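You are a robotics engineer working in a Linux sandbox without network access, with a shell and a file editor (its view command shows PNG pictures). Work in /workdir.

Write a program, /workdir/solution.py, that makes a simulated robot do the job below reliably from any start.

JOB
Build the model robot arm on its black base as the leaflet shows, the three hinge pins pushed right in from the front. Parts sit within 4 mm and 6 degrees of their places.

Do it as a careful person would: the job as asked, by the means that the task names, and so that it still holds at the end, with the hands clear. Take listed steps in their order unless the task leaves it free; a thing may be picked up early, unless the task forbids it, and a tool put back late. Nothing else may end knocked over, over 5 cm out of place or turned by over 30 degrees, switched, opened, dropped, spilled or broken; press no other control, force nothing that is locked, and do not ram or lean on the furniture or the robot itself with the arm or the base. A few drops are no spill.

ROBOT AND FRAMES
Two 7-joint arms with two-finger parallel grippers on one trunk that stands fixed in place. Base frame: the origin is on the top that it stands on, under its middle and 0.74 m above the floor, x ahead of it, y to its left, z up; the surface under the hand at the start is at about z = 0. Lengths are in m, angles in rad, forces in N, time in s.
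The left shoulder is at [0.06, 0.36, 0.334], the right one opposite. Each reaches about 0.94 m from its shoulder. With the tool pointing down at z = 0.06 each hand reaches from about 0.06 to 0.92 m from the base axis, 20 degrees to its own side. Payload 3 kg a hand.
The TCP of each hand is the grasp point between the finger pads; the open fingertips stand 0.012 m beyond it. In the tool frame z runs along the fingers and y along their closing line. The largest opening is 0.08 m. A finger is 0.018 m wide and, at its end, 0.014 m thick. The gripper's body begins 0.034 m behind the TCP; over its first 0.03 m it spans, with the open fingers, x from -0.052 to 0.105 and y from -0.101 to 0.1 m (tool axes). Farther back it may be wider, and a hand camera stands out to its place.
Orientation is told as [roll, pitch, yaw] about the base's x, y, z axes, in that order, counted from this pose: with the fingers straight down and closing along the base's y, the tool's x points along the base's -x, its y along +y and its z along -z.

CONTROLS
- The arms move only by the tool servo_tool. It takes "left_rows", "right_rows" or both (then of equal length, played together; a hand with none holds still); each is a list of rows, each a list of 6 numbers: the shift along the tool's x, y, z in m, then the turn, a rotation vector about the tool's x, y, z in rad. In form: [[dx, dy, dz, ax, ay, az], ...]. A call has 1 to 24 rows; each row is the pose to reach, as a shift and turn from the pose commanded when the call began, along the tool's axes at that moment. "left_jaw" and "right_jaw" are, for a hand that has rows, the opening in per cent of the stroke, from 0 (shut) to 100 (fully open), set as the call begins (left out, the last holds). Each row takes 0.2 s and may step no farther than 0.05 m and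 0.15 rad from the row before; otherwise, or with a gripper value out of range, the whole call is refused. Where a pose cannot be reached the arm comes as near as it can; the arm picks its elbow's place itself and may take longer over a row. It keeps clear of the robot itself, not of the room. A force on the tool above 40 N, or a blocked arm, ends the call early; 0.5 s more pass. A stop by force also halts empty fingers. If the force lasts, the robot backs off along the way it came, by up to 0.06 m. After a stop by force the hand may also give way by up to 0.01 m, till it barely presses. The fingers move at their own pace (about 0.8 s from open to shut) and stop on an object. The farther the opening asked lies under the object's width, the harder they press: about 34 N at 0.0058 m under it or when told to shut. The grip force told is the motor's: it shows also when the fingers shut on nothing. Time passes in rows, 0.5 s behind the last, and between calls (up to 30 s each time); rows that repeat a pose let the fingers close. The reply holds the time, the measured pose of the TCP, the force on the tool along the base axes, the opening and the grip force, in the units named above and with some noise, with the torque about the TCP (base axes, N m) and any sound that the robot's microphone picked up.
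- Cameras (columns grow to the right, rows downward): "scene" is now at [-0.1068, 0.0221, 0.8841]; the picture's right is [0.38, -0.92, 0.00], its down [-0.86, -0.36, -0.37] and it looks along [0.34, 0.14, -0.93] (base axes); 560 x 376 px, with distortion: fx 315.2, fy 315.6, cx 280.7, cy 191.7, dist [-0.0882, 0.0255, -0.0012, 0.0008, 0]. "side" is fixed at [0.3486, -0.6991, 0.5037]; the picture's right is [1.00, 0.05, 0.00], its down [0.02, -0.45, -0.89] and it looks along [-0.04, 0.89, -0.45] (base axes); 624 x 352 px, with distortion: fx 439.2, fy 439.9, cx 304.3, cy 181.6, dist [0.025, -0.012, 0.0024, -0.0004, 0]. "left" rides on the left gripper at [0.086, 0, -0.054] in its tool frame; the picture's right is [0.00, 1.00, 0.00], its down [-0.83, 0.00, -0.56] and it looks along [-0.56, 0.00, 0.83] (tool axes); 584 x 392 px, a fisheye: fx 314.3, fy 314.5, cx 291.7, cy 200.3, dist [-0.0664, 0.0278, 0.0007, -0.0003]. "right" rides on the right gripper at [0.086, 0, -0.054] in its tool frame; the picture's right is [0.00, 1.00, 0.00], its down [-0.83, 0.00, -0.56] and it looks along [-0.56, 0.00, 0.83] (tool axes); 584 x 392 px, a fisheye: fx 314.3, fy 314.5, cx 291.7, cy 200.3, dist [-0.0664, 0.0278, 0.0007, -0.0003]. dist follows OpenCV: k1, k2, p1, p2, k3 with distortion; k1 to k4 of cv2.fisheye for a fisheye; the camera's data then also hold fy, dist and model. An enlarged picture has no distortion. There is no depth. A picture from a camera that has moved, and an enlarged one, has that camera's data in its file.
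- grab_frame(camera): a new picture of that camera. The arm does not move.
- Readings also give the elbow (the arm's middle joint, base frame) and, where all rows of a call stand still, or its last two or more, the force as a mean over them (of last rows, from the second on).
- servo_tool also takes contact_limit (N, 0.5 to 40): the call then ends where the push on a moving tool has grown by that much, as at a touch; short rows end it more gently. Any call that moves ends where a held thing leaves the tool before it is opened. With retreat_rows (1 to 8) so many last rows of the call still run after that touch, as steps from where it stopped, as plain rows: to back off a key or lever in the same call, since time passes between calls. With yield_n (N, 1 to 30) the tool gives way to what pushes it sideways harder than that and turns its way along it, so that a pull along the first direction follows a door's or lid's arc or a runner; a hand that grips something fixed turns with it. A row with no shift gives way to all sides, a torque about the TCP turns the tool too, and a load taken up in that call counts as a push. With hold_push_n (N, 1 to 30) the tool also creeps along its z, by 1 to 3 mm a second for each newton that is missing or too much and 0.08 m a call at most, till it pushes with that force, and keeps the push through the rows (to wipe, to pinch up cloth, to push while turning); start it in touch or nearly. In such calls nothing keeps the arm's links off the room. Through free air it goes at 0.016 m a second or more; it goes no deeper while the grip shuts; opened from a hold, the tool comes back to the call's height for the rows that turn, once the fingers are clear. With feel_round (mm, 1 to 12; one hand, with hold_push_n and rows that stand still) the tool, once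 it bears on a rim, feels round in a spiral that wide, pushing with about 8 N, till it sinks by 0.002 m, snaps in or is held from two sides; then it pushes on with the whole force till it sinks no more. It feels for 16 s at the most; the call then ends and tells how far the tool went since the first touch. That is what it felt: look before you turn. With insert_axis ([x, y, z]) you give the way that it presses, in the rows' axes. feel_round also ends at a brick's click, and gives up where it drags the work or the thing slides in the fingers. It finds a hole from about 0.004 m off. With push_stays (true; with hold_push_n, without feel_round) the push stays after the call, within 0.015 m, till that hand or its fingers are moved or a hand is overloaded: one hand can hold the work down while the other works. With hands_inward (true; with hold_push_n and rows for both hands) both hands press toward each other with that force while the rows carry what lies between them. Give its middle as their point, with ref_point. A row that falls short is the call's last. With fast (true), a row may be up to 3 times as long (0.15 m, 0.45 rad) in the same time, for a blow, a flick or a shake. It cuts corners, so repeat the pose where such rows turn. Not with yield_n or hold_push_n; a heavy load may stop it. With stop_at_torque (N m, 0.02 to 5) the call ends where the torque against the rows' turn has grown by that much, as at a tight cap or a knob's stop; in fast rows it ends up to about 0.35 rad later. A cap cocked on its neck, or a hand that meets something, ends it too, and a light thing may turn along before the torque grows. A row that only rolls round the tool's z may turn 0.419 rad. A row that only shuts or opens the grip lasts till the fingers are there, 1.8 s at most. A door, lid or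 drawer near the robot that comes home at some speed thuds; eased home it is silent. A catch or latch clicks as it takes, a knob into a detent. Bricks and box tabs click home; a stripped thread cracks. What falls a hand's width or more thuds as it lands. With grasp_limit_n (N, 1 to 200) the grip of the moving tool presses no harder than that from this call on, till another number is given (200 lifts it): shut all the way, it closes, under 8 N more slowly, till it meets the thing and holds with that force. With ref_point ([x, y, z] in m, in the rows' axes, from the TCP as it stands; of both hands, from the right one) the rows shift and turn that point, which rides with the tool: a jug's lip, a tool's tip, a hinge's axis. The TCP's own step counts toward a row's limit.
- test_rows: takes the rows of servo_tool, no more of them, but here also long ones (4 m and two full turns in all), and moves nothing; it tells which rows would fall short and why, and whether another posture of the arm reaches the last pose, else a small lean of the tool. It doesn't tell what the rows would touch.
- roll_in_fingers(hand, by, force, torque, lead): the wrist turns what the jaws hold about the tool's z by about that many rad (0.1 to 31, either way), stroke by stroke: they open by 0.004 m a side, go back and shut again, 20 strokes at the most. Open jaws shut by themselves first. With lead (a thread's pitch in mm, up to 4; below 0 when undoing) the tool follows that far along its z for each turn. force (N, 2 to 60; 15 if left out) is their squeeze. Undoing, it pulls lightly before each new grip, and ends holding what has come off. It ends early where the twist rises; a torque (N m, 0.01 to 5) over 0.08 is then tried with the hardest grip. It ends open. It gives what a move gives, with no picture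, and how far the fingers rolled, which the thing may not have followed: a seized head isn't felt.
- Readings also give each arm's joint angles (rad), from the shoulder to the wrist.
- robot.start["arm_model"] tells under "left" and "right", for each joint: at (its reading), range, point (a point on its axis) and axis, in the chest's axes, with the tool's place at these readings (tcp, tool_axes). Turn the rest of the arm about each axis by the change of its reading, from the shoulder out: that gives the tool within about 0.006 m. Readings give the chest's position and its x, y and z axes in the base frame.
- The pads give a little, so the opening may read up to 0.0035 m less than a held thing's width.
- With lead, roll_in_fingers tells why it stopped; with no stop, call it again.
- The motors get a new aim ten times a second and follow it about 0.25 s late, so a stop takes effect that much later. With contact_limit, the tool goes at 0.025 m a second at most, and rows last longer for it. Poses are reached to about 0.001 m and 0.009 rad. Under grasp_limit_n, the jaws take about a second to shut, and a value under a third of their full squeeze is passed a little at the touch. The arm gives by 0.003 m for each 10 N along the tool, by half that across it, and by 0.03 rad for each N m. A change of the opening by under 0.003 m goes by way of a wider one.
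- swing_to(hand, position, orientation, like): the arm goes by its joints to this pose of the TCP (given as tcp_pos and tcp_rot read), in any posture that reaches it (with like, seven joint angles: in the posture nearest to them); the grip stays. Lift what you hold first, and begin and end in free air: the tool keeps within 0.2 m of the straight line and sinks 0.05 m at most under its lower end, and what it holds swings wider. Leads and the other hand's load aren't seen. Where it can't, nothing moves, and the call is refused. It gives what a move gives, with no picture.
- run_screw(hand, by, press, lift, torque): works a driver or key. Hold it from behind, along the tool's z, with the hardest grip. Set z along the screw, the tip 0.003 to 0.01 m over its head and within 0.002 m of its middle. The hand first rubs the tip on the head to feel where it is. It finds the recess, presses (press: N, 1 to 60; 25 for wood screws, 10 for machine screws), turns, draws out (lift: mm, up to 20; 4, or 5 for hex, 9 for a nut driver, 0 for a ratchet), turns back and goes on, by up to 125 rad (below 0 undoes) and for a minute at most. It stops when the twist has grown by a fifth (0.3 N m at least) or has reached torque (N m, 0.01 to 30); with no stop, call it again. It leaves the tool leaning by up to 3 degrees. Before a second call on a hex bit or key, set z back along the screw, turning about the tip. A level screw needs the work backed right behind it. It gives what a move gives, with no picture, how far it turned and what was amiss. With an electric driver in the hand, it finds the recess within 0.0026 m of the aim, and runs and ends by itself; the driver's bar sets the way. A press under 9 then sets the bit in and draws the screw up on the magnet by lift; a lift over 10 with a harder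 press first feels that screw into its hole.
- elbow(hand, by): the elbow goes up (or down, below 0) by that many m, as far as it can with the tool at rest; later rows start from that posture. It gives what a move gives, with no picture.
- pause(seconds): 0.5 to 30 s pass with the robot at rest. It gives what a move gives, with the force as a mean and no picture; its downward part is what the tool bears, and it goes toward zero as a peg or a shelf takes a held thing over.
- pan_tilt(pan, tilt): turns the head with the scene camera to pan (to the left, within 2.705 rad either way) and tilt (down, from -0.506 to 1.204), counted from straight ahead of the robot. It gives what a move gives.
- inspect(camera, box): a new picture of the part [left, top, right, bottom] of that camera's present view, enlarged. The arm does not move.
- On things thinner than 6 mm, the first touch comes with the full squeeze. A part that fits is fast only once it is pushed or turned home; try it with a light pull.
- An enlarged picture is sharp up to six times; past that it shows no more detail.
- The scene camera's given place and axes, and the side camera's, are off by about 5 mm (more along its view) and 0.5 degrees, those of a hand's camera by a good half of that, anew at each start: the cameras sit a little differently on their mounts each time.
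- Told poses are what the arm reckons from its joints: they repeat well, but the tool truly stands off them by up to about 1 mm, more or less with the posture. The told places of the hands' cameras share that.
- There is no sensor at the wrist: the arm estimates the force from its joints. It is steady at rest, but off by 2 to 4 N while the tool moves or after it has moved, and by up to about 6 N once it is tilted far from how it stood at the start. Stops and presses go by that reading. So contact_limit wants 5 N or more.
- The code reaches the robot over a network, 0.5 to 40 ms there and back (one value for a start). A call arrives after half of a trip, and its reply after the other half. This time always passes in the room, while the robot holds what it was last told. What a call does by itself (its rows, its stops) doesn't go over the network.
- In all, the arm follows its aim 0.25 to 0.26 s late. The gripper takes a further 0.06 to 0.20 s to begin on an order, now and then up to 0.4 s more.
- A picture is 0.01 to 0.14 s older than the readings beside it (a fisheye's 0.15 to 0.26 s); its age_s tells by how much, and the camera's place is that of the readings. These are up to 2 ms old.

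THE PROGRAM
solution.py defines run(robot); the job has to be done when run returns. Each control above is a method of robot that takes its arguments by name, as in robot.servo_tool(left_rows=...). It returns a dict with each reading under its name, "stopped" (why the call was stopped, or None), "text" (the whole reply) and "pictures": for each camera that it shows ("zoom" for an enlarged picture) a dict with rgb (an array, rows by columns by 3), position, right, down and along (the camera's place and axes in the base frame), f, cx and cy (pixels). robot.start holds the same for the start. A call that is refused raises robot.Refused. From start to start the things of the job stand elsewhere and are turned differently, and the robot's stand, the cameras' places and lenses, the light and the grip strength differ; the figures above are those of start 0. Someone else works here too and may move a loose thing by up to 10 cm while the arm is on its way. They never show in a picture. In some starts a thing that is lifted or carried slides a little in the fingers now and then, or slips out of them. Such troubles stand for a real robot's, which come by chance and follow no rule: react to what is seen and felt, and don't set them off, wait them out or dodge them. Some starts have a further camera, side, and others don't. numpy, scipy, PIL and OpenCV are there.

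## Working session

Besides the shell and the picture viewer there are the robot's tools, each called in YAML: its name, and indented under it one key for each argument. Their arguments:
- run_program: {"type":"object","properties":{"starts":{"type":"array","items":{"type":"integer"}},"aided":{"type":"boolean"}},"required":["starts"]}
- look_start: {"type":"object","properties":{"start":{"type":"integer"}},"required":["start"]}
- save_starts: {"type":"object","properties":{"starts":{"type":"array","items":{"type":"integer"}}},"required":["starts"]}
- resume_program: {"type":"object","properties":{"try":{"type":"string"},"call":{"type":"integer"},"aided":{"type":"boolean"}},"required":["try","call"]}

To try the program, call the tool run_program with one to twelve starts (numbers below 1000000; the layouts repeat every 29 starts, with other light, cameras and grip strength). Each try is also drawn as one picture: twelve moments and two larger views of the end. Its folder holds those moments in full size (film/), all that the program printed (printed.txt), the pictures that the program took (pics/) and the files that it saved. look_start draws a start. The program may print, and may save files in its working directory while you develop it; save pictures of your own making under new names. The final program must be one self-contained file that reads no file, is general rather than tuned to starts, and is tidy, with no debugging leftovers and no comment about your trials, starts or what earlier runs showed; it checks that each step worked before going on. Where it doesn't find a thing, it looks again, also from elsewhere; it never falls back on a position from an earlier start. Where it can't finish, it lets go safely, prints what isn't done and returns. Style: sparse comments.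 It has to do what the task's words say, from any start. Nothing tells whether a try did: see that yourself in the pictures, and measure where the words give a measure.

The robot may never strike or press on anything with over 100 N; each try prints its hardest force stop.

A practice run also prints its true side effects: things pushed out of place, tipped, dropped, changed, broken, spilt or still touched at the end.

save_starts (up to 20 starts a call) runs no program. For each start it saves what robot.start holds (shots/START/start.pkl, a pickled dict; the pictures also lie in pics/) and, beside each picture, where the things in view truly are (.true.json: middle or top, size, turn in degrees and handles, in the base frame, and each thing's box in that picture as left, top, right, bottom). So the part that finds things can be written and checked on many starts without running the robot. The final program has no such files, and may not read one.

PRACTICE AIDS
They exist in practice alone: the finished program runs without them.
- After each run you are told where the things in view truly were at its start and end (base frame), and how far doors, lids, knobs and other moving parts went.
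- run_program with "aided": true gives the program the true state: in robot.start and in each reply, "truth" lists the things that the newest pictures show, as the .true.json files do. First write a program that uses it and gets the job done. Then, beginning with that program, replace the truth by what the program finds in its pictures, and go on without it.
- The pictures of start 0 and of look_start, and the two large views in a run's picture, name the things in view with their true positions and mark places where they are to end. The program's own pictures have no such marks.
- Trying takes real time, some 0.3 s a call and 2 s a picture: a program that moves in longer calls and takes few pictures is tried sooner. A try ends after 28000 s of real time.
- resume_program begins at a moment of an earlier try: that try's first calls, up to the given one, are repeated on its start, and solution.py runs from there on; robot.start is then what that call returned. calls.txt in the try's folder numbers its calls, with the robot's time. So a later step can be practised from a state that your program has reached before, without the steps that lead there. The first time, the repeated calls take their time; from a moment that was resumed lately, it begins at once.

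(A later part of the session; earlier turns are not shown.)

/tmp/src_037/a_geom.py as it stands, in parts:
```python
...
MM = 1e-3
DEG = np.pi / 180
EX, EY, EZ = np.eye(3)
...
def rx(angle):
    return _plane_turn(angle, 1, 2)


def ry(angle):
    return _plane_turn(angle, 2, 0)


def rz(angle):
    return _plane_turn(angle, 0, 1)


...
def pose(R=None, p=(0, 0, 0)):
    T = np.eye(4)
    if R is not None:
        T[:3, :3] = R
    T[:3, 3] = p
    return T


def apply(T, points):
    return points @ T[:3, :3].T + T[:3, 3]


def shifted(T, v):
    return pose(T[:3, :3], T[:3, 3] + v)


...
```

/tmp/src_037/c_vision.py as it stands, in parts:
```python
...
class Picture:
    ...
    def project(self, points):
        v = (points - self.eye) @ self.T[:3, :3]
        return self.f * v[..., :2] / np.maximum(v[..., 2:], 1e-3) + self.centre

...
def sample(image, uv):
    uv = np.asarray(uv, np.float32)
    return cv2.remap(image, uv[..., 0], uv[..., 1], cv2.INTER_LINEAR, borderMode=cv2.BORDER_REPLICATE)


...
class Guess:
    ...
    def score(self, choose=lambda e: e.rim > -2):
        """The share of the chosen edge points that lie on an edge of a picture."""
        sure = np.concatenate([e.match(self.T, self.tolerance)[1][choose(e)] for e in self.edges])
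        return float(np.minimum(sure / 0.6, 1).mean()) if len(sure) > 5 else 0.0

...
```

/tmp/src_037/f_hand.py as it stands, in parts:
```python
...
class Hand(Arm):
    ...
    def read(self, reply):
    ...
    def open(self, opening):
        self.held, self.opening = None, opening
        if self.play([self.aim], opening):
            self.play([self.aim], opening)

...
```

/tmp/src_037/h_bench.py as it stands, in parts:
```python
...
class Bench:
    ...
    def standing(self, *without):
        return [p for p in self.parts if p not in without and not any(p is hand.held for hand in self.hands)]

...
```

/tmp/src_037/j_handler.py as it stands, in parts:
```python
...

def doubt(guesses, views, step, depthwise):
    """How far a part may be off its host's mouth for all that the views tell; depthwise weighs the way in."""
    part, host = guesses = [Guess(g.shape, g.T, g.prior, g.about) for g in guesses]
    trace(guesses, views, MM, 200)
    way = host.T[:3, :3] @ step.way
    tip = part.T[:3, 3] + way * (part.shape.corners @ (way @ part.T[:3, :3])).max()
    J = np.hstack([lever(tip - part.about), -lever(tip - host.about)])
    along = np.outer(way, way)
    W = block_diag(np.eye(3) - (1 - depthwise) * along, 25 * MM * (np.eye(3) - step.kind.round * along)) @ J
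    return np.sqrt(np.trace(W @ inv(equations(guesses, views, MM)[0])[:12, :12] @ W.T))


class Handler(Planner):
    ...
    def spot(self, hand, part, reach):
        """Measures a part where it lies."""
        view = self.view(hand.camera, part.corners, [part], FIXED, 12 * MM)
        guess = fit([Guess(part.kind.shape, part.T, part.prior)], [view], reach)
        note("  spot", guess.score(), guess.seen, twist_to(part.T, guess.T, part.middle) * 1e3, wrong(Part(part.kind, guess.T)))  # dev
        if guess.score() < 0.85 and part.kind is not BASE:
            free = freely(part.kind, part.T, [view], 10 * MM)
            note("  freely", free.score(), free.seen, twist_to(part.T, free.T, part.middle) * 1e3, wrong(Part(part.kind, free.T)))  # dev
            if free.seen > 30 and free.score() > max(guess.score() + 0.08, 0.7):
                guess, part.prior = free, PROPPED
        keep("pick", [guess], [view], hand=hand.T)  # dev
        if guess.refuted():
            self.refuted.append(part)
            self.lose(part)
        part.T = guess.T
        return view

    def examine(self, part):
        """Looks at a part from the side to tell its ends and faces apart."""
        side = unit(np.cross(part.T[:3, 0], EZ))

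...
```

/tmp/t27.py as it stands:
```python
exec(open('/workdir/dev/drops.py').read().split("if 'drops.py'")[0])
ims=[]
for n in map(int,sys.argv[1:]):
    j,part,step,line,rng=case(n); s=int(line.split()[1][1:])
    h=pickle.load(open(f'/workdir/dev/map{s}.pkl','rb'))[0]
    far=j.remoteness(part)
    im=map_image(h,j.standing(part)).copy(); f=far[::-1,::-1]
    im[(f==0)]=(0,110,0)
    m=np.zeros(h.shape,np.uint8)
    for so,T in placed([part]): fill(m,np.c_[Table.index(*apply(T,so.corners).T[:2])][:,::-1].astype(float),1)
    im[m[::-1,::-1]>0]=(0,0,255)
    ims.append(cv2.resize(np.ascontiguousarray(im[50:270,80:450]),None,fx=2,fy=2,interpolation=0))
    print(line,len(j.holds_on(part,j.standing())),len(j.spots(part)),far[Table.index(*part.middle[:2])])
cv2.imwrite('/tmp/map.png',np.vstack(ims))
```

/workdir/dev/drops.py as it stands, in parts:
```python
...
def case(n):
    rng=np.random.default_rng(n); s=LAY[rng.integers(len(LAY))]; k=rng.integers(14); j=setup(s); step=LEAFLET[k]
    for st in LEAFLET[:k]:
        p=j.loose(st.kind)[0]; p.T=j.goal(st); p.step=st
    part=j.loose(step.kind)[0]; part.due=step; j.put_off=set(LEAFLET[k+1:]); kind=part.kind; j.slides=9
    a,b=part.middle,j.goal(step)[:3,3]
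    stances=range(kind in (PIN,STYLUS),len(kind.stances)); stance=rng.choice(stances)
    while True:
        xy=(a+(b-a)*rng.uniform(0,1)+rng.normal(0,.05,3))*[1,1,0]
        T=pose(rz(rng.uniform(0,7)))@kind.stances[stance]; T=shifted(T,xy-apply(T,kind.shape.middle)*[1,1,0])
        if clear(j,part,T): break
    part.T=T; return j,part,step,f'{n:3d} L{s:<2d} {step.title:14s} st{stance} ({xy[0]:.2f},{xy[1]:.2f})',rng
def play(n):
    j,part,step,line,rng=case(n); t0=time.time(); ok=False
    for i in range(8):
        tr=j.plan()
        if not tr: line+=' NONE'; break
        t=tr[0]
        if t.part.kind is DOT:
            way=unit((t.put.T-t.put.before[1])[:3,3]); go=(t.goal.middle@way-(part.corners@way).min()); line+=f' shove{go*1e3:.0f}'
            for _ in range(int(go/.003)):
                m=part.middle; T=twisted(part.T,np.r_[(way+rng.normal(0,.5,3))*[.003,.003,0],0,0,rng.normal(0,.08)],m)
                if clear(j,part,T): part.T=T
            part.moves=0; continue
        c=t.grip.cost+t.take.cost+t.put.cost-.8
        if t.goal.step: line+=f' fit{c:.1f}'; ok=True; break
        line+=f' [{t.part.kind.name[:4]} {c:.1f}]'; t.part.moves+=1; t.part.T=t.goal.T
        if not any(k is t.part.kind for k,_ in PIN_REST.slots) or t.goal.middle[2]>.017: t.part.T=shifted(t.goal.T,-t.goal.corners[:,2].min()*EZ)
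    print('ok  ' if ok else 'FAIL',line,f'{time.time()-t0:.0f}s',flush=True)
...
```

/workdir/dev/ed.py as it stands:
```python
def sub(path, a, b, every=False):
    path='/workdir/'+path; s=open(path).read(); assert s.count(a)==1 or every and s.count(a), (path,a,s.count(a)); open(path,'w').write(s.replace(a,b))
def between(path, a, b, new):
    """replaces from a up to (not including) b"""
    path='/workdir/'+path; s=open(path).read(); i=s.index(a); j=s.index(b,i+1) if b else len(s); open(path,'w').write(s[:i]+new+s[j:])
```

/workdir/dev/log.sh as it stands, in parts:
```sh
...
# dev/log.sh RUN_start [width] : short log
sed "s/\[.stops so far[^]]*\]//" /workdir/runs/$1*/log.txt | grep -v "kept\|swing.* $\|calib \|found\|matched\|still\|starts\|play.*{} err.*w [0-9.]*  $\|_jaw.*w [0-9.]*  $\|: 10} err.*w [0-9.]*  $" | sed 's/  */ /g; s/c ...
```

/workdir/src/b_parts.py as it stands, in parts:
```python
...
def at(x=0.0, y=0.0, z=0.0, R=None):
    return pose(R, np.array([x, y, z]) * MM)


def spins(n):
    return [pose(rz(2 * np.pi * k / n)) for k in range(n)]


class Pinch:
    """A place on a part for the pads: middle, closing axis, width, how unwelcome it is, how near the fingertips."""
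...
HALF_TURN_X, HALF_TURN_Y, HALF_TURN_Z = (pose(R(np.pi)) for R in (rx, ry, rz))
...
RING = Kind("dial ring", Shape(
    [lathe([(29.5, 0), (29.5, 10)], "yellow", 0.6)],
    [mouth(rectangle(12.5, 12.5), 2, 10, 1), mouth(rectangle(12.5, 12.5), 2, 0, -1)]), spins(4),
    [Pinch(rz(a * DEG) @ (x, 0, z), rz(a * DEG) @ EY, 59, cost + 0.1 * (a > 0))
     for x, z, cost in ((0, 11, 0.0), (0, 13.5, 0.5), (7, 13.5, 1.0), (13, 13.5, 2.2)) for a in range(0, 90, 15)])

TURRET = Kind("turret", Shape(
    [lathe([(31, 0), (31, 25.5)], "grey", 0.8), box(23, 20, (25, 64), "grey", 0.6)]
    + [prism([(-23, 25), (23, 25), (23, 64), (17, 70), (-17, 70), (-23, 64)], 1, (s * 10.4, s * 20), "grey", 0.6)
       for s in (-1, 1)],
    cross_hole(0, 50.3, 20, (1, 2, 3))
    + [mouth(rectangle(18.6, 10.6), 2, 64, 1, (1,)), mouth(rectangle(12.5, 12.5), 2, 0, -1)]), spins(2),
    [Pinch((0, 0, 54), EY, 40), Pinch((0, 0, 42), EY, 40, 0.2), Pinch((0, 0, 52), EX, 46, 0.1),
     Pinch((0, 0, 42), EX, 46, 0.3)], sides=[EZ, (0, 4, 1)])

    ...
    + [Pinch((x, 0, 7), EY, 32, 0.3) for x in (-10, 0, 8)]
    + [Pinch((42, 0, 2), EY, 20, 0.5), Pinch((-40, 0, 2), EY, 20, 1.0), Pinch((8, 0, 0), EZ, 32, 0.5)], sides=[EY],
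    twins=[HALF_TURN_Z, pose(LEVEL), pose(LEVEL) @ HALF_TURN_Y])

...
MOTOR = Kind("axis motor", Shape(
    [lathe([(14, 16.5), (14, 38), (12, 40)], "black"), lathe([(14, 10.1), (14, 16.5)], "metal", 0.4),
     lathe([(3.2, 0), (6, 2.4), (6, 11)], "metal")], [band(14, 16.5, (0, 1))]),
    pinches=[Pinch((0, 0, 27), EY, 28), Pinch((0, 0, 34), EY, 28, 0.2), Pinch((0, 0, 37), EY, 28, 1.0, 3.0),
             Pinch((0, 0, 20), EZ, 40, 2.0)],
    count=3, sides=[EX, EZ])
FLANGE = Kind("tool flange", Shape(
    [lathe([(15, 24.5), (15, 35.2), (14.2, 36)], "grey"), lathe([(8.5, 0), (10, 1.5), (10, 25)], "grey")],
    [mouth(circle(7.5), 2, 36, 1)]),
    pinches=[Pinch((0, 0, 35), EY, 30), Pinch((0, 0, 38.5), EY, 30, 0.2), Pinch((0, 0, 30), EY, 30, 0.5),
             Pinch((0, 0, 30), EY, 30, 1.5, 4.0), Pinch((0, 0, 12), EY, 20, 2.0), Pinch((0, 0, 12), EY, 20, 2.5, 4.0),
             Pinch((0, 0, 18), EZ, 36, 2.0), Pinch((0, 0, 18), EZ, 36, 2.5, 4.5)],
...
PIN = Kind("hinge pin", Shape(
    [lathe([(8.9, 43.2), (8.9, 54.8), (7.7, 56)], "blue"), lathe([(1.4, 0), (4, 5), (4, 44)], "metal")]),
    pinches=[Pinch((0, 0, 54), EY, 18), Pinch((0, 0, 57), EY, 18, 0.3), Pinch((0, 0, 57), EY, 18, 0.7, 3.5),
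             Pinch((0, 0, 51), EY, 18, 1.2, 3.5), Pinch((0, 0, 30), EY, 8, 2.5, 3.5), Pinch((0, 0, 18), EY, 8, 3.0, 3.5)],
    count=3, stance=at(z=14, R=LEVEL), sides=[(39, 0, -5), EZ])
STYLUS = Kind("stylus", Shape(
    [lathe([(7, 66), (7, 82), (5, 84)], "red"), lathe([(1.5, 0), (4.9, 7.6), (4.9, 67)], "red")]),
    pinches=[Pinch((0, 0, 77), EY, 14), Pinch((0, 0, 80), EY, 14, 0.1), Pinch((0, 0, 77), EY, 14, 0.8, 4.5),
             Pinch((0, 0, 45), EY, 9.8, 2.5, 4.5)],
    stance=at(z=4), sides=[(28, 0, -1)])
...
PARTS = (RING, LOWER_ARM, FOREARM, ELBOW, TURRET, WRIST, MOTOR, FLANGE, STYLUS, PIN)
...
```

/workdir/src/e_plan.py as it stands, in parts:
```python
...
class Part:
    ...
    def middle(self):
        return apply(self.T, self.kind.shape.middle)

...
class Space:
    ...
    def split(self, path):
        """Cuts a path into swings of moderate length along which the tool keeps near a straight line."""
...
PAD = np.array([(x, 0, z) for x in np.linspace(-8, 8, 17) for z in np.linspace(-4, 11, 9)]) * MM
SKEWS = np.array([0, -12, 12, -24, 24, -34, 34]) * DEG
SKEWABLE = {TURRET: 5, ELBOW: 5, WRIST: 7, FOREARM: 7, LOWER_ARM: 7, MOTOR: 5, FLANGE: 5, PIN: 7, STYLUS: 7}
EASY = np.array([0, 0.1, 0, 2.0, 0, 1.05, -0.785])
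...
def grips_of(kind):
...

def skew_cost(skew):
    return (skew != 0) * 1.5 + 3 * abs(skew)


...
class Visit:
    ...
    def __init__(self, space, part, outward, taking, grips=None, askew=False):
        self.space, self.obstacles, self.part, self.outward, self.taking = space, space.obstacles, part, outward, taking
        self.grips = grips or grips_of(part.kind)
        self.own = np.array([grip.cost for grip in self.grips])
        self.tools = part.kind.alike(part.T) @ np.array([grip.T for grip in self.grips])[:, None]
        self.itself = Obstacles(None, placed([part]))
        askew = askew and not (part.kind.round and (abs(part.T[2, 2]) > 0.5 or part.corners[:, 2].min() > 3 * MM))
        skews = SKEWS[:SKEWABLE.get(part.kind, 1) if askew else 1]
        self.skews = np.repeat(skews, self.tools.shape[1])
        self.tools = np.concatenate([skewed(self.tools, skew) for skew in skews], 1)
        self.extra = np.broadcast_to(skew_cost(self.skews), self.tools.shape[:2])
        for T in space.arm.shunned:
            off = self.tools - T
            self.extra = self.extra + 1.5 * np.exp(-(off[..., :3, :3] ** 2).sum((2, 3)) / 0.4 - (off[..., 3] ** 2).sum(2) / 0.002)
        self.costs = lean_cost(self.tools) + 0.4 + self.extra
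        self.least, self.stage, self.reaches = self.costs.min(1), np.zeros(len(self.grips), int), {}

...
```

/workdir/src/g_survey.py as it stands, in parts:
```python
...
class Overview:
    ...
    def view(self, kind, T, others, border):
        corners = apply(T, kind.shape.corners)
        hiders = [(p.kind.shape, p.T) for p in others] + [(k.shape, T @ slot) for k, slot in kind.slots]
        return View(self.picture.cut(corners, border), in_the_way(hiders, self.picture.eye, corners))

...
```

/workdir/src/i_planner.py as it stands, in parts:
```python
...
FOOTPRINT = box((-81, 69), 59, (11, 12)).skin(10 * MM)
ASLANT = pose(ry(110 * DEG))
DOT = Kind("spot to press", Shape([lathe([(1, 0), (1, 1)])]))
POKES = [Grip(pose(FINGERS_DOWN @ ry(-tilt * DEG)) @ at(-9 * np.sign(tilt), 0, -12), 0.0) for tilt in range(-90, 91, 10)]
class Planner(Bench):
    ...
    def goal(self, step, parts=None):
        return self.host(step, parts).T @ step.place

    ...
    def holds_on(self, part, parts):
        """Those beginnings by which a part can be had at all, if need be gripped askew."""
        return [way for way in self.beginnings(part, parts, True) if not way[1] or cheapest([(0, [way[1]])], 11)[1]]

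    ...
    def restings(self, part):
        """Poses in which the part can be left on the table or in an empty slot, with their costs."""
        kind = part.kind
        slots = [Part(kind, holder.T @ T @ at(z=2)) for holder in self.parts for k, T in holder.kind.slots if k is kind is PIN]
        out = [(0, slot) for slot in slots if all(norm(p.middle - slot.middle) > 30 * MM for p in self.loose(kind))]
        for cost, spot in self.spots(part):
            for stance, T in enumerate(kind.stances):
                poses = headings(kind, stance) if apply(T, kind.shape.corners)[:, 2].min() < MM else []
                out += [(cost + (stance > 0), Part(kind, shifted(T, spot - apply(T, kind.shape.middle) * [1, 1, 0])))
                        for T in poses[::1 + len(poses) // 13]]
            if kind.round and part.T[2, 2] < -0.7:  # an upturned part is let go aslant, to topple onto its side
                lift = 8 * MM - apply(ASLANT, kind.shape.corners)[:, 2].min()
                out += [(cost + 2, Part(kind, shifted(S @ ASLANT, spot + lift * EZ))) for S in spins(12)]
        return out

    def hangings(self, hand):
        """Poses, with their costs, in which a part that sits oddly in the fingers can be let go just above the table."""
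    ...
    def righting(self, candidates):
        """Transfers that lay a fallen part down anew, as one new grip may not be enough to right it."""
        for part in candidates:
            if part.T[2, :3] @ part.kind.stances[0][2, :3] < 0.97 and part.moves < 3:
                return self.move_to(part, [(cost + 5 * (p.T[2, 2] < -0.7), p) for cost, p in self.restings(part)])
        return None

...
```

```bash
cd /workdir; export OMP_NUM_THREADS=1 OPENBLAS_NUM_THREADS=1; python - <<'EOF'
exec(open('/workdir/dev/ed.py').read())
B='src/b_parts.py'
sub(B,'''     for x, z, cost in ((0, 11, 0.0), (0, 13.5, 0.5), (7, 13.5, 1.0), (13, 13.5, 2.2)) for a in range(0, 90, 15)])''',
'''     for x, z, cost in ((0, 11, 0.0), (0, 13.5, 0.5), (7, 13.5, 1.0), (13, 13.5, 2.2), (0, -2, 3.0)) for a in range(0, 90, 15)])
DIAL = np.arange(480) * np.pi / 240
RING_FLIP = at(z=10) @ HALF_TURN_X''')
sub(B,'''Pinch((8, 0, 0), EZ, 32, 0.5)], sides=[EY],
    twins=''','''Pinch((8, 0, 0), EZ, 32, 0.5)],
    sides=[EY, -EX], twins=''')
P='src/i_planner.py'
sub(P,'ASLANT = pose(ry(110 * DEG))\n','ASLANT = {kind: (pose(ry(110 * DEG)), 8 * MM) for kind in PARTS if kind.round} | {RING: (pose(ry(72 * DEG)), 30 * MM)}\n')
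between(P,'            if kind.round and part.T[2, 2] < -0.7:','        return out\n\n    def hangings','''            if kind in ASLANT and part.T[2, 2] < -0.7:  # an upturned part is let go aslant, so that it topples over
                T, height = ASLANT[kind]
                lift = height - apply(T, kind.shape.corners)[:, 2].min()
                out += [(cost + 2, Part(kind, shifted(S @ T, spot + lift * EZ))) for S in spins(12)]
''')
H='src/j_handler.py'
sub(H,'''def doubt(guesses''','''def ticks_up(picture, T):
    """Whether the picture shows the 24 ticks of the dial ring on the upper face of T."""
    track = picture.project(apply(T, rz(DIAL) @ (26.3, 0, 10) * MM))
    shades = np.log(sample(picture.rgb[..., 1].astype(np.float32), track[None]) + 5)
    return abs(np.mean(shades * np.exp(24j * DIAL))) > 0.012


def doubt(guesses''')
sub(H,'''        part.T = guess.T
        return view
''','''        part.T = guess.T
        if part.kind is RING and guess.score() > 0.8 and abs(part.T[2, 2]) > 0.9:
            upright = part.T if part.T[2, 2] > 0 else part.T @ RING_FLIP
            part.T = upright if ticks_up(view.picture, upright) else upright @ RING_FLIP
        return view
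''')
sub('dev/drops.py','''    part.T=T; return j''','''    part.T=T@RING_FLIP if kind is RING and n%2 else T; return j''')
sub('dev/drops.py','''        if not any(k is t.part.kind''','''        if t.part.kind is RING and t.goal.middle[2]>.02: t.part.T=pose(p=t.goal.middle*[1,1,0])
        elif t.part.kind.round and -.4<t.goal.T[2,2]<-.3: t.part.T=shifted(pose(rz(rng.uniform(0,7)))@t.part.kind.stances[1],t.goal.middle*[1,1,0])
        elif not any(k is t.part.kind''')
EOF
grep -n "def apart" -A6 src/a_geom.py; timeout 400 python dev/drops.py - 123 37 15 29 65 113 13 61 69 | cut -c1-150;  cat /tmp/dr_[ab].txt | cut -c1-4 | sort | uniq -c; grep FAIL /tmp/dr_[ab].txt
```

```text
109:def apart(A, B, shift, angle):
110-    return any(np.greater(gap(A, B), (shift * MM, angle * DEG)))
111-
112-
113-def heading(T):
114-    return np.arctan2(T[1, 0], T[0, 0])
115-
ok   123 L0  forearm        st1 (0.16,-0.06) [fore 1.2] fit0.8 3s
ok    37 L3  forearm        st1 (0.17,-0.01) [fore 2.4] fit0.4 5s
ok    15 L24 forearm        st2 (0.38,-0.10) fit2.6 0s
FAIL  29 L24 dial ring      st0 (0.29,0.12) shove25 shove25 shove25 shove25 shove25 shove25 shove25 shove25 328s
      9 FAIL
    155 ok  
/tmp/dr_a.txt:FAIL 214 L0  turret         st1 (0.15,0.46) shove25 shove25 NONE 20s
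/tmp/dr_a.txt:FAIL 218 L14 stylus         st1 (0.41,0.15) shove26 shove25 shove25 shove26 shove26 NONE 103s
/tmp/dr_a.txt:FAIL 228 L15 forearm        st1 (0.28,0.08) [fore -0.2] [fore -0.3] [fore -0.3] shove25 [fore -0.3] [fore -0.3] [fore -0.3] shove25 84s
/tmp/dr_a.txt:FAIL 234 L11 wrist pin      st1 (0.38,0.00) shove25 shove25 shove81 NONE 78s
/tmp/dr_a.txt:FAIL 242 L19 turret         st1 (0.15,0.02) shove80 shove25 shove25 shove25 shove25 shove25 shove25 shove25 7s
/tmp/dr_b.txt:FAIL 118 L9  stylus         st1 (0.46,-0.04) shove26 NONE 18s
/tmp/dr_b.txt:FAIL 123 L0  forearm        st1 (0.16,-0.06) [fore 0.0] [fore -0.1] [fore -0.1] shove25 [fore -0.2] [fore -0.1] [fore -0.1] shove25 27s
/tmp/dr_b.txt:FAIL 136 L26 turret         st1 (0.22,0.19) shove50 shove25 shove25 shove25 shove25 shove25 shove25 shove25 8s
/tmp/dr_b.txt:FAIL 140 L15 forearm        st1 (0.27,0.16) [fore 0.4] [fore -0.3] [fore -0.3] shove25 [fore -0.3] [fore -0.3] [fore -0.3] shove25 85s
```

```bash
cd /workdir; export OMP_NUM_THREADS=1 OPENBLAS_NUM_THREADS=1; pkill -f drops.py; python - <<'EOF'
exec(open('/workdir/dev/ed.py').read())
B='src/b_parts.py'
sub(B,'(0, -2, 3.0)','(0, -3.5, 3.0)')
sub(B,'''     Pinch((0, 0, 42), EX, 46, 0.3)], sides''','''     Pinch((0, 0, 42), EX, 46, 0.3), Pinch((0, 0, 10), EX, 62, 3.0), Pinch((0, 0, 10), EY, 62, 3.0)], sides''')
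P='src/i_planner.py'
between(P,'ASLANT = ','DOT = ','''ASLANT = {RING: (pose(ry(74 * DEG)), 34 * MM), TURRET: (pose(rx(110 * DEG)), 8 * MM)} | {
    kind: (pose(ry(110 * DEG)), 8 * MM) for kind in (MOTOR, FLANGE, PIN)}
''')
EOF
cat > /tmp/t36.py <<'EOF'
exec(open('/workdir/dev/drops.py').read().split("if 'drops.py'")[0])
for n in (29,65,242,136,214):
    j,part,step,line,rng=case(n); t0=time.time()
    print(line,len(j.holds_on(part,j.standing())),len(grips_of(part.kind)))
    tr=j.righting([part]); print(time.time()-t0, tr and (tr[0].take.T[:3,2],tr[0].put.T[:3,2],tr[0].goal.T[:3,2],tr[0].grip.cost,tr[0].take.cost,tr[0].put.cost))
EOF
timeout 300 python /tmp/t36.py
```

```text
 29 L24 dial ring      st0 (0.29,0.12) 2 956
3.628943920135498 (array([ 0.072, -0.495, -0.866]), array([ 0.485,  0.84 , -0.242]), array([0.481, 0.832, 0.276]), np.float64(3.0), np.float64(2.002212145968539), np.float64(1.2884919203142555))
 65 L3  dial ring      st0 (0.16,0.03) 2 956
2.2636139392852783 (array([-0.341, -0.022, -0.94 ]), array([ 0.421,  0.905, -0.059]), array([0.481, 0.832, 0.276]), np.float64(3.1362318840579713), np.float64(1.4041006090124208), np.float64(2.8936240521805763))
242 L19 turret         st1 (0.15,0.02) 2 116
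0.3634757995605469 (array([-0.628, -0.138, -0.766]), array([-0.509, -0.294, -0.809]), array([-0.84 , -0.485, -0.243]), np.float64(3.0), np.float64(0.4604497238891029), np.float64(0.23344381277369103))
136 L26 turret         st1 (0.22,0.19) 2 116
0.2752106189727783 (array([-0.212,  0.607, -0.766]), array([ 0.   ,  0.587, -0.809]), array([ 0.   ,  0.97 , -0.243]), np.float64(3.0), np.float64(0.7324687231051017), np.float64(0.2929364441283526))
214 L0  turret         st1 (0.15,0.46) 1 116
0.5683214664459229 (array([-0.686, -0.34 , -0.643]), array([-0.766,  0.   , -0.643]), array([ 0.,  0., -1.]), np.float64(3.0), np.float64(2.035371056583037), np.float64(0.4553013970448787))
```

```bash
cd /workdir; export OMP_NUM_THREADS=1 OPENBLAS_NUM_THREADS=1; (timeout 900 python dev/drops.py - 228 140 242 136 214 29 65 > /tmp/dr_a.txt 2>&1 &); sed -i 's/im\[50:270,80:450\]),None,fx=2,fy=2/im[70:210,160:360]),None,fx=3,fy=3/; s/np.vstack(ims)/np.hstack(ims)/' /tmp/t27.py; timeout 200 python /tmp/t27.py 218 234 118
```

```text
218 L14 stylus         st1 (0.41,0.15) 0 4 0.11600000000000008
234 L11 wrist pin      st1 (0.38,0.00) 0 4 0.20800000000000016
118 L9  stylus         st1 (0.46,-0.04) 0 4 0.4000000000000003
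```

View /tmp/map.png

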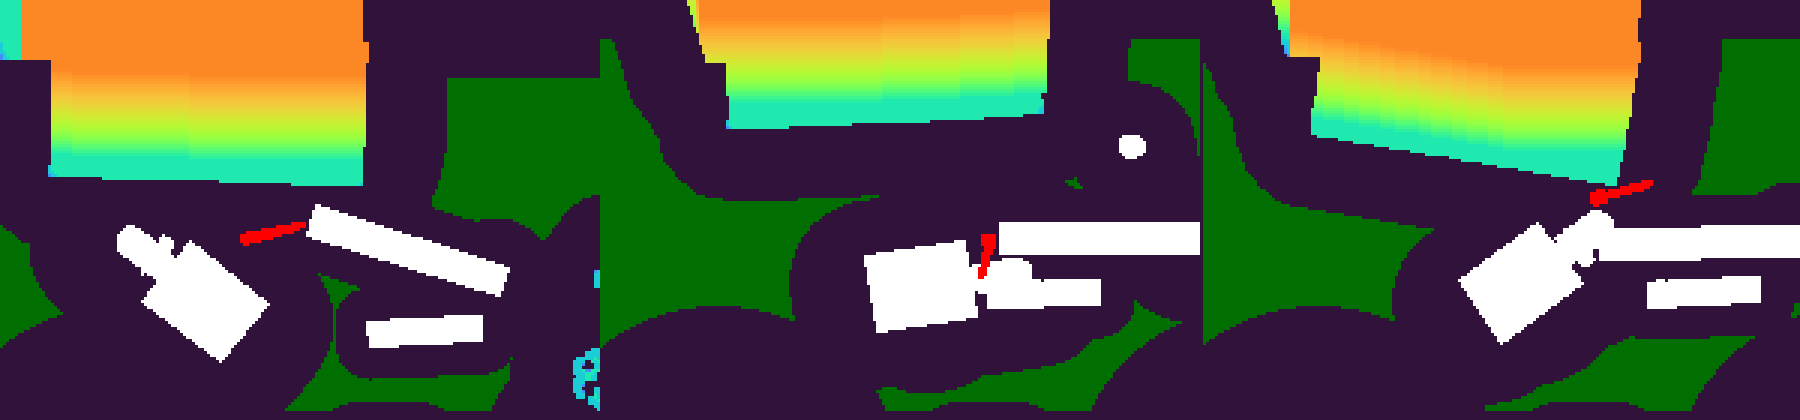

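```bash
cd /workdir; export OMP_NUM_THREADS=1 OPENBLAS_NUM_THREADS=1; python - <<'EOF'
exec(open('/workdir/dev/ed.py').read())
E='src/e_plan.py'
sub(E,'SKEWS = np.array([0, -12, 12, -24, 24, -34, 34]) * DEG','SKEWS = np.array([0, -12, 12, -24, 24, -34, 34, -46, 46, -56, 56]) * DEG')
sub(E,'PIN: 7, STYLUS: 7}','PIN: 11, STYLUS: 11}')
sub(E,'''def skew_cost(skew):
    return (skew != 0) * 1.5 + 3 * abs(skew)''','''def skew_cost(skew, width):
    """A thin shaft turns into line between the pads from farther off than a thick part."""
    return np.where((abs(skew) > 40 * DEG) & (width > 12 * MM), np.inf, (skew != 0) * 1.5 + 3 * abs(skew))''')
sub(E,'''        self.extra = np.broadcast_to(skew_cost(self.skews), self.tools.shape[:2])
''','''        self.extra = skew_cost(self.skews, np.array([[grip.width] for grip in self.grips]))
''')
EOF
timeout 500 python dev/drops.py - 218 118 64 98 | cut -c1-150; cat /tmp/dr_a.txt
```

```text
ok   218 L14 stylus         st1 (0.41,0.15) [styl 3.3] fit2.3 5s
FAIL 118 L9  stylus         st1 (0.46,-0.04) shove26 NONE 25s
ok    64 L12 stylus         st1 (0.43,0.06) shove50 shove80 [styl 1.7] fit2.1 30s
ok    98 L8  stylus         st1 (0.39,0.05) shove80 shove80 fit2.9 27s
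ok   228 L15 forearm        st1 (0.28,0.08) [fore 0.9] fit1.3 3s
ok   140 L15 forearm        st2 (0.25,-0.26) fit0.6 0s
ok   242 L19 turret         st1 (0.15,0.02) [turr 2.9] fit3.2 2s
ok   136 L26 turret         st1 (0.22,0.19) [turr 3.2] fit1.4 1s
ok   214 L0  turret         st1 (0.15,0.46) [turr 4.7] [turr 3.7] fit1.9 2s
ok    29 L24 dial ring      st0 (0.29,0.12) [dial 5.7] fit-0.2 5s
ok    65 L3  dial ring      st0 (0.16,0.03) [dial 6.6] fit0.1 4s
```

```bash
cd /workdir; grep -H "INJECT drop\|has left\|left the tool" runs/03*/log.txt | grep -v " play \| swing " | sed 's/runs\///; s/\/log.txt//' | awk '{print $1,$4,$5}' | cut -c1-60 | grep -v "left arm\|right arm\|hand" | awk '{print $2,$3}' | sort | uniq -c; grep -l "INJECT drop tool" runs/03*/log.txt; for f in $(grep -l "INJECT drop tool" runs/03*/log.txt); do echo $f; sed -n '/INJECT drop tool/,$p' $f | grep "found tool\|propped\|spot\|freely\|STEP\|MISHAP" | head -9 | cut -c1-150; done
```

```text
      1 axis motor
      4 drop axis
      1 drop forearm
      3 drop hinge
      4 drop lower
      1 drop turret
      1 drop wrist
      1 forearm [
      1 forearm [0.23
      2 the left
      3 the right
      1 wrist housing
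```

```bash
cd /workdir && wc -l src/*.py && grep -n "persist" src/k_job.py && cat dev/exp_drop.py
```

```text
   277 src/a_geom.py
   175 src/b_parts.py
   238 src/c_vision.py
   176 src/d_body.py
   452 src/e_plan.py
   185 src/f_hand.py
   207 src/g_survey.py
   344 src/h_bench.py
   293 src/i_planner.py
   356 src/j_handler.py
    91 src/k_job.py
  2794 total
71:    def persist(self, action, tries):
86:    job.persist(job.build, 8)
87:    job.persist(job.leave, 3)
_rng = np.random.default_rng(int(time.time() * 1e6) % 2**32)
_CHANCE = 0.27
_pick, _back_out, _swing = Handler.pick, Hand.back_out, Hand.swing
_DROPPED = []
def _let_fall(hand):
    held, hand.doom = hand.held, None
    note("INJECT drop", held.kind.name, hand.T[:3, 3])
    _DROPPED.append(held.kind)
    hand.play([hand.aim], min(hand.width + 14 * MM, STROKE)); hand.play([hand.aim], 0.0)
    raise Mishap("dropped on purpose")
def pick(self, transfer):
    kind = transfer.part.kind
    transfer.hand.doom = kind is not BASE and kind not in _DROPPED and len(_DROPPED) < 5 and _rng.random() < _CHANCE and _rng.choice(["lift", "swing"], p=[.6, .4])
    return _pick(self, transfer)
def back_out(self):
    _back_out(self)
    if self.held and getattr(self, "doom", None) == "lift": _let_fall(self)
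def swing(self, q, halvings=3):
    if self.held and getattr(self, "doom", None) == "swing":
        f = _rng.uniform(.15, .7); _swing(self, self.q + f * (q - self.q)); _let_fall(self)
    _swing(self, q, halvings)
Handler.pick, Hand.back_out, Hand.swing = pick, back_out, swing
```

```bash
cd /workdir && cat src/k_job.py
```

```text
# ---------------------------------------------------------------- the job

UNLOCKED = [step for step in LEAFLET if step.kind in (PIN, MOTOR, FOREARM, STYLUS)]


class Job(Handler):
    def advance(self):
        """Makes one transfer."""
        if self.lacking([BASE]):
            raise Mishap("the base is not to be seen")
        for part in self.standing():
            if not part.examined:
                self.examine(part)
        transfer, *_ = self.plan() or [None]
        if not transfer:
            raise Mishap(f"no way to fit the {self.undone()[0].title}")
        note("STEP", self.undone()[0].title, "|", transfer.part.kind.name, transfer.hand.name, "fit" if transfer.goal.step else "aside", transfer.take.T[:3, 2], transfer.put.T[:3, 2], "skew", transfer.take.skew, transfer.goal.middle)  # dev
        if transfer.part.kind is DOT:
            self.poke(transfer, np.zeros(3), 8)
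            raise Mishap(f"the {self.undone()[0].title} had to be pushed clear")
        if transfer.hand.held or self.pick(transfer):
            (self.insert if transfer.goal.step else self.set_down)(transfer)

    def review(self):
        """Checks all that may have worked loose, and again if something had to be pressed."""
        steps, presses = UNLOCKED, -1
        while not self.undone() and presses < (presses := sum(part.presses for part in self.parts)):
            note("REVIEW")  # dev
            for step in steps:
                self.confirm(step)
            steps = [step for step in steps if step.level]

    def back_off(self):
        """Brings both hands into free air; a part that has left the fingers has to be found again."""
        for hand in self.hands:
            hand.rest()
            hand.shunned += [hand.reach.T] if hand.reach else []
            if not hand.holds:
                self.parts = [part for part in self.parts if part is not hand.held]
                hand.open(hand.opening)
            hand.back_out()

    def build(self):
        if self.surveyed:
            self.back_off()
            self.survey()
        else:
            self.first_survey()
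        for _ in range(3 * len(LEAFLET)):
            self.review()
            if not self.undone():
                return
            self.advance()

    def leave(self):
        """Puts down what is still held and parks both arms."""
        self.back_off()
        for hand in self.hands * 3:
            if hand.held and (transfers := self.riddance(hand)):
                self.set_down(transfers[0])
        for hand in self.hands:
            if hand.held:
                above = hand.aim
                hand.play(straight(above, at_height(above, 0), 4 * MM), contact_limit=6)
                hand.open(min(hand.width + 12 * MM, STROKE))
                hand.move(above)
            self.travel(hand, PARKED)

    def persist(self, action, tries):
        """Repeats an action till it ends well, or has gone wrong that often at one step of the leaflet."""
        failures = [0] * (len(LEAFLET) + 1)
        while max(failures) < tries:
            try:
                return action()
            except (Mishap, self.robot.Refused, np.linalg.LinAlgError) as mishap:
                note("MISHAP", mishap)  # dev
                print("Setback:", mishap)
                failures[len(self.undone())] += 1


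def run(robot):
    robot = Recorder(robot)  # dev
    job = Job(robot)
    job.persist(job.build, 8)
    job.persist(job.leave, 3)
    for step in LEAFLET:
        if not job.fitted(step) or step in UNLOCKED and not job.sits(step, 4, 6):
            print("Not done:", step.title)
    finale(job)  # dev
```

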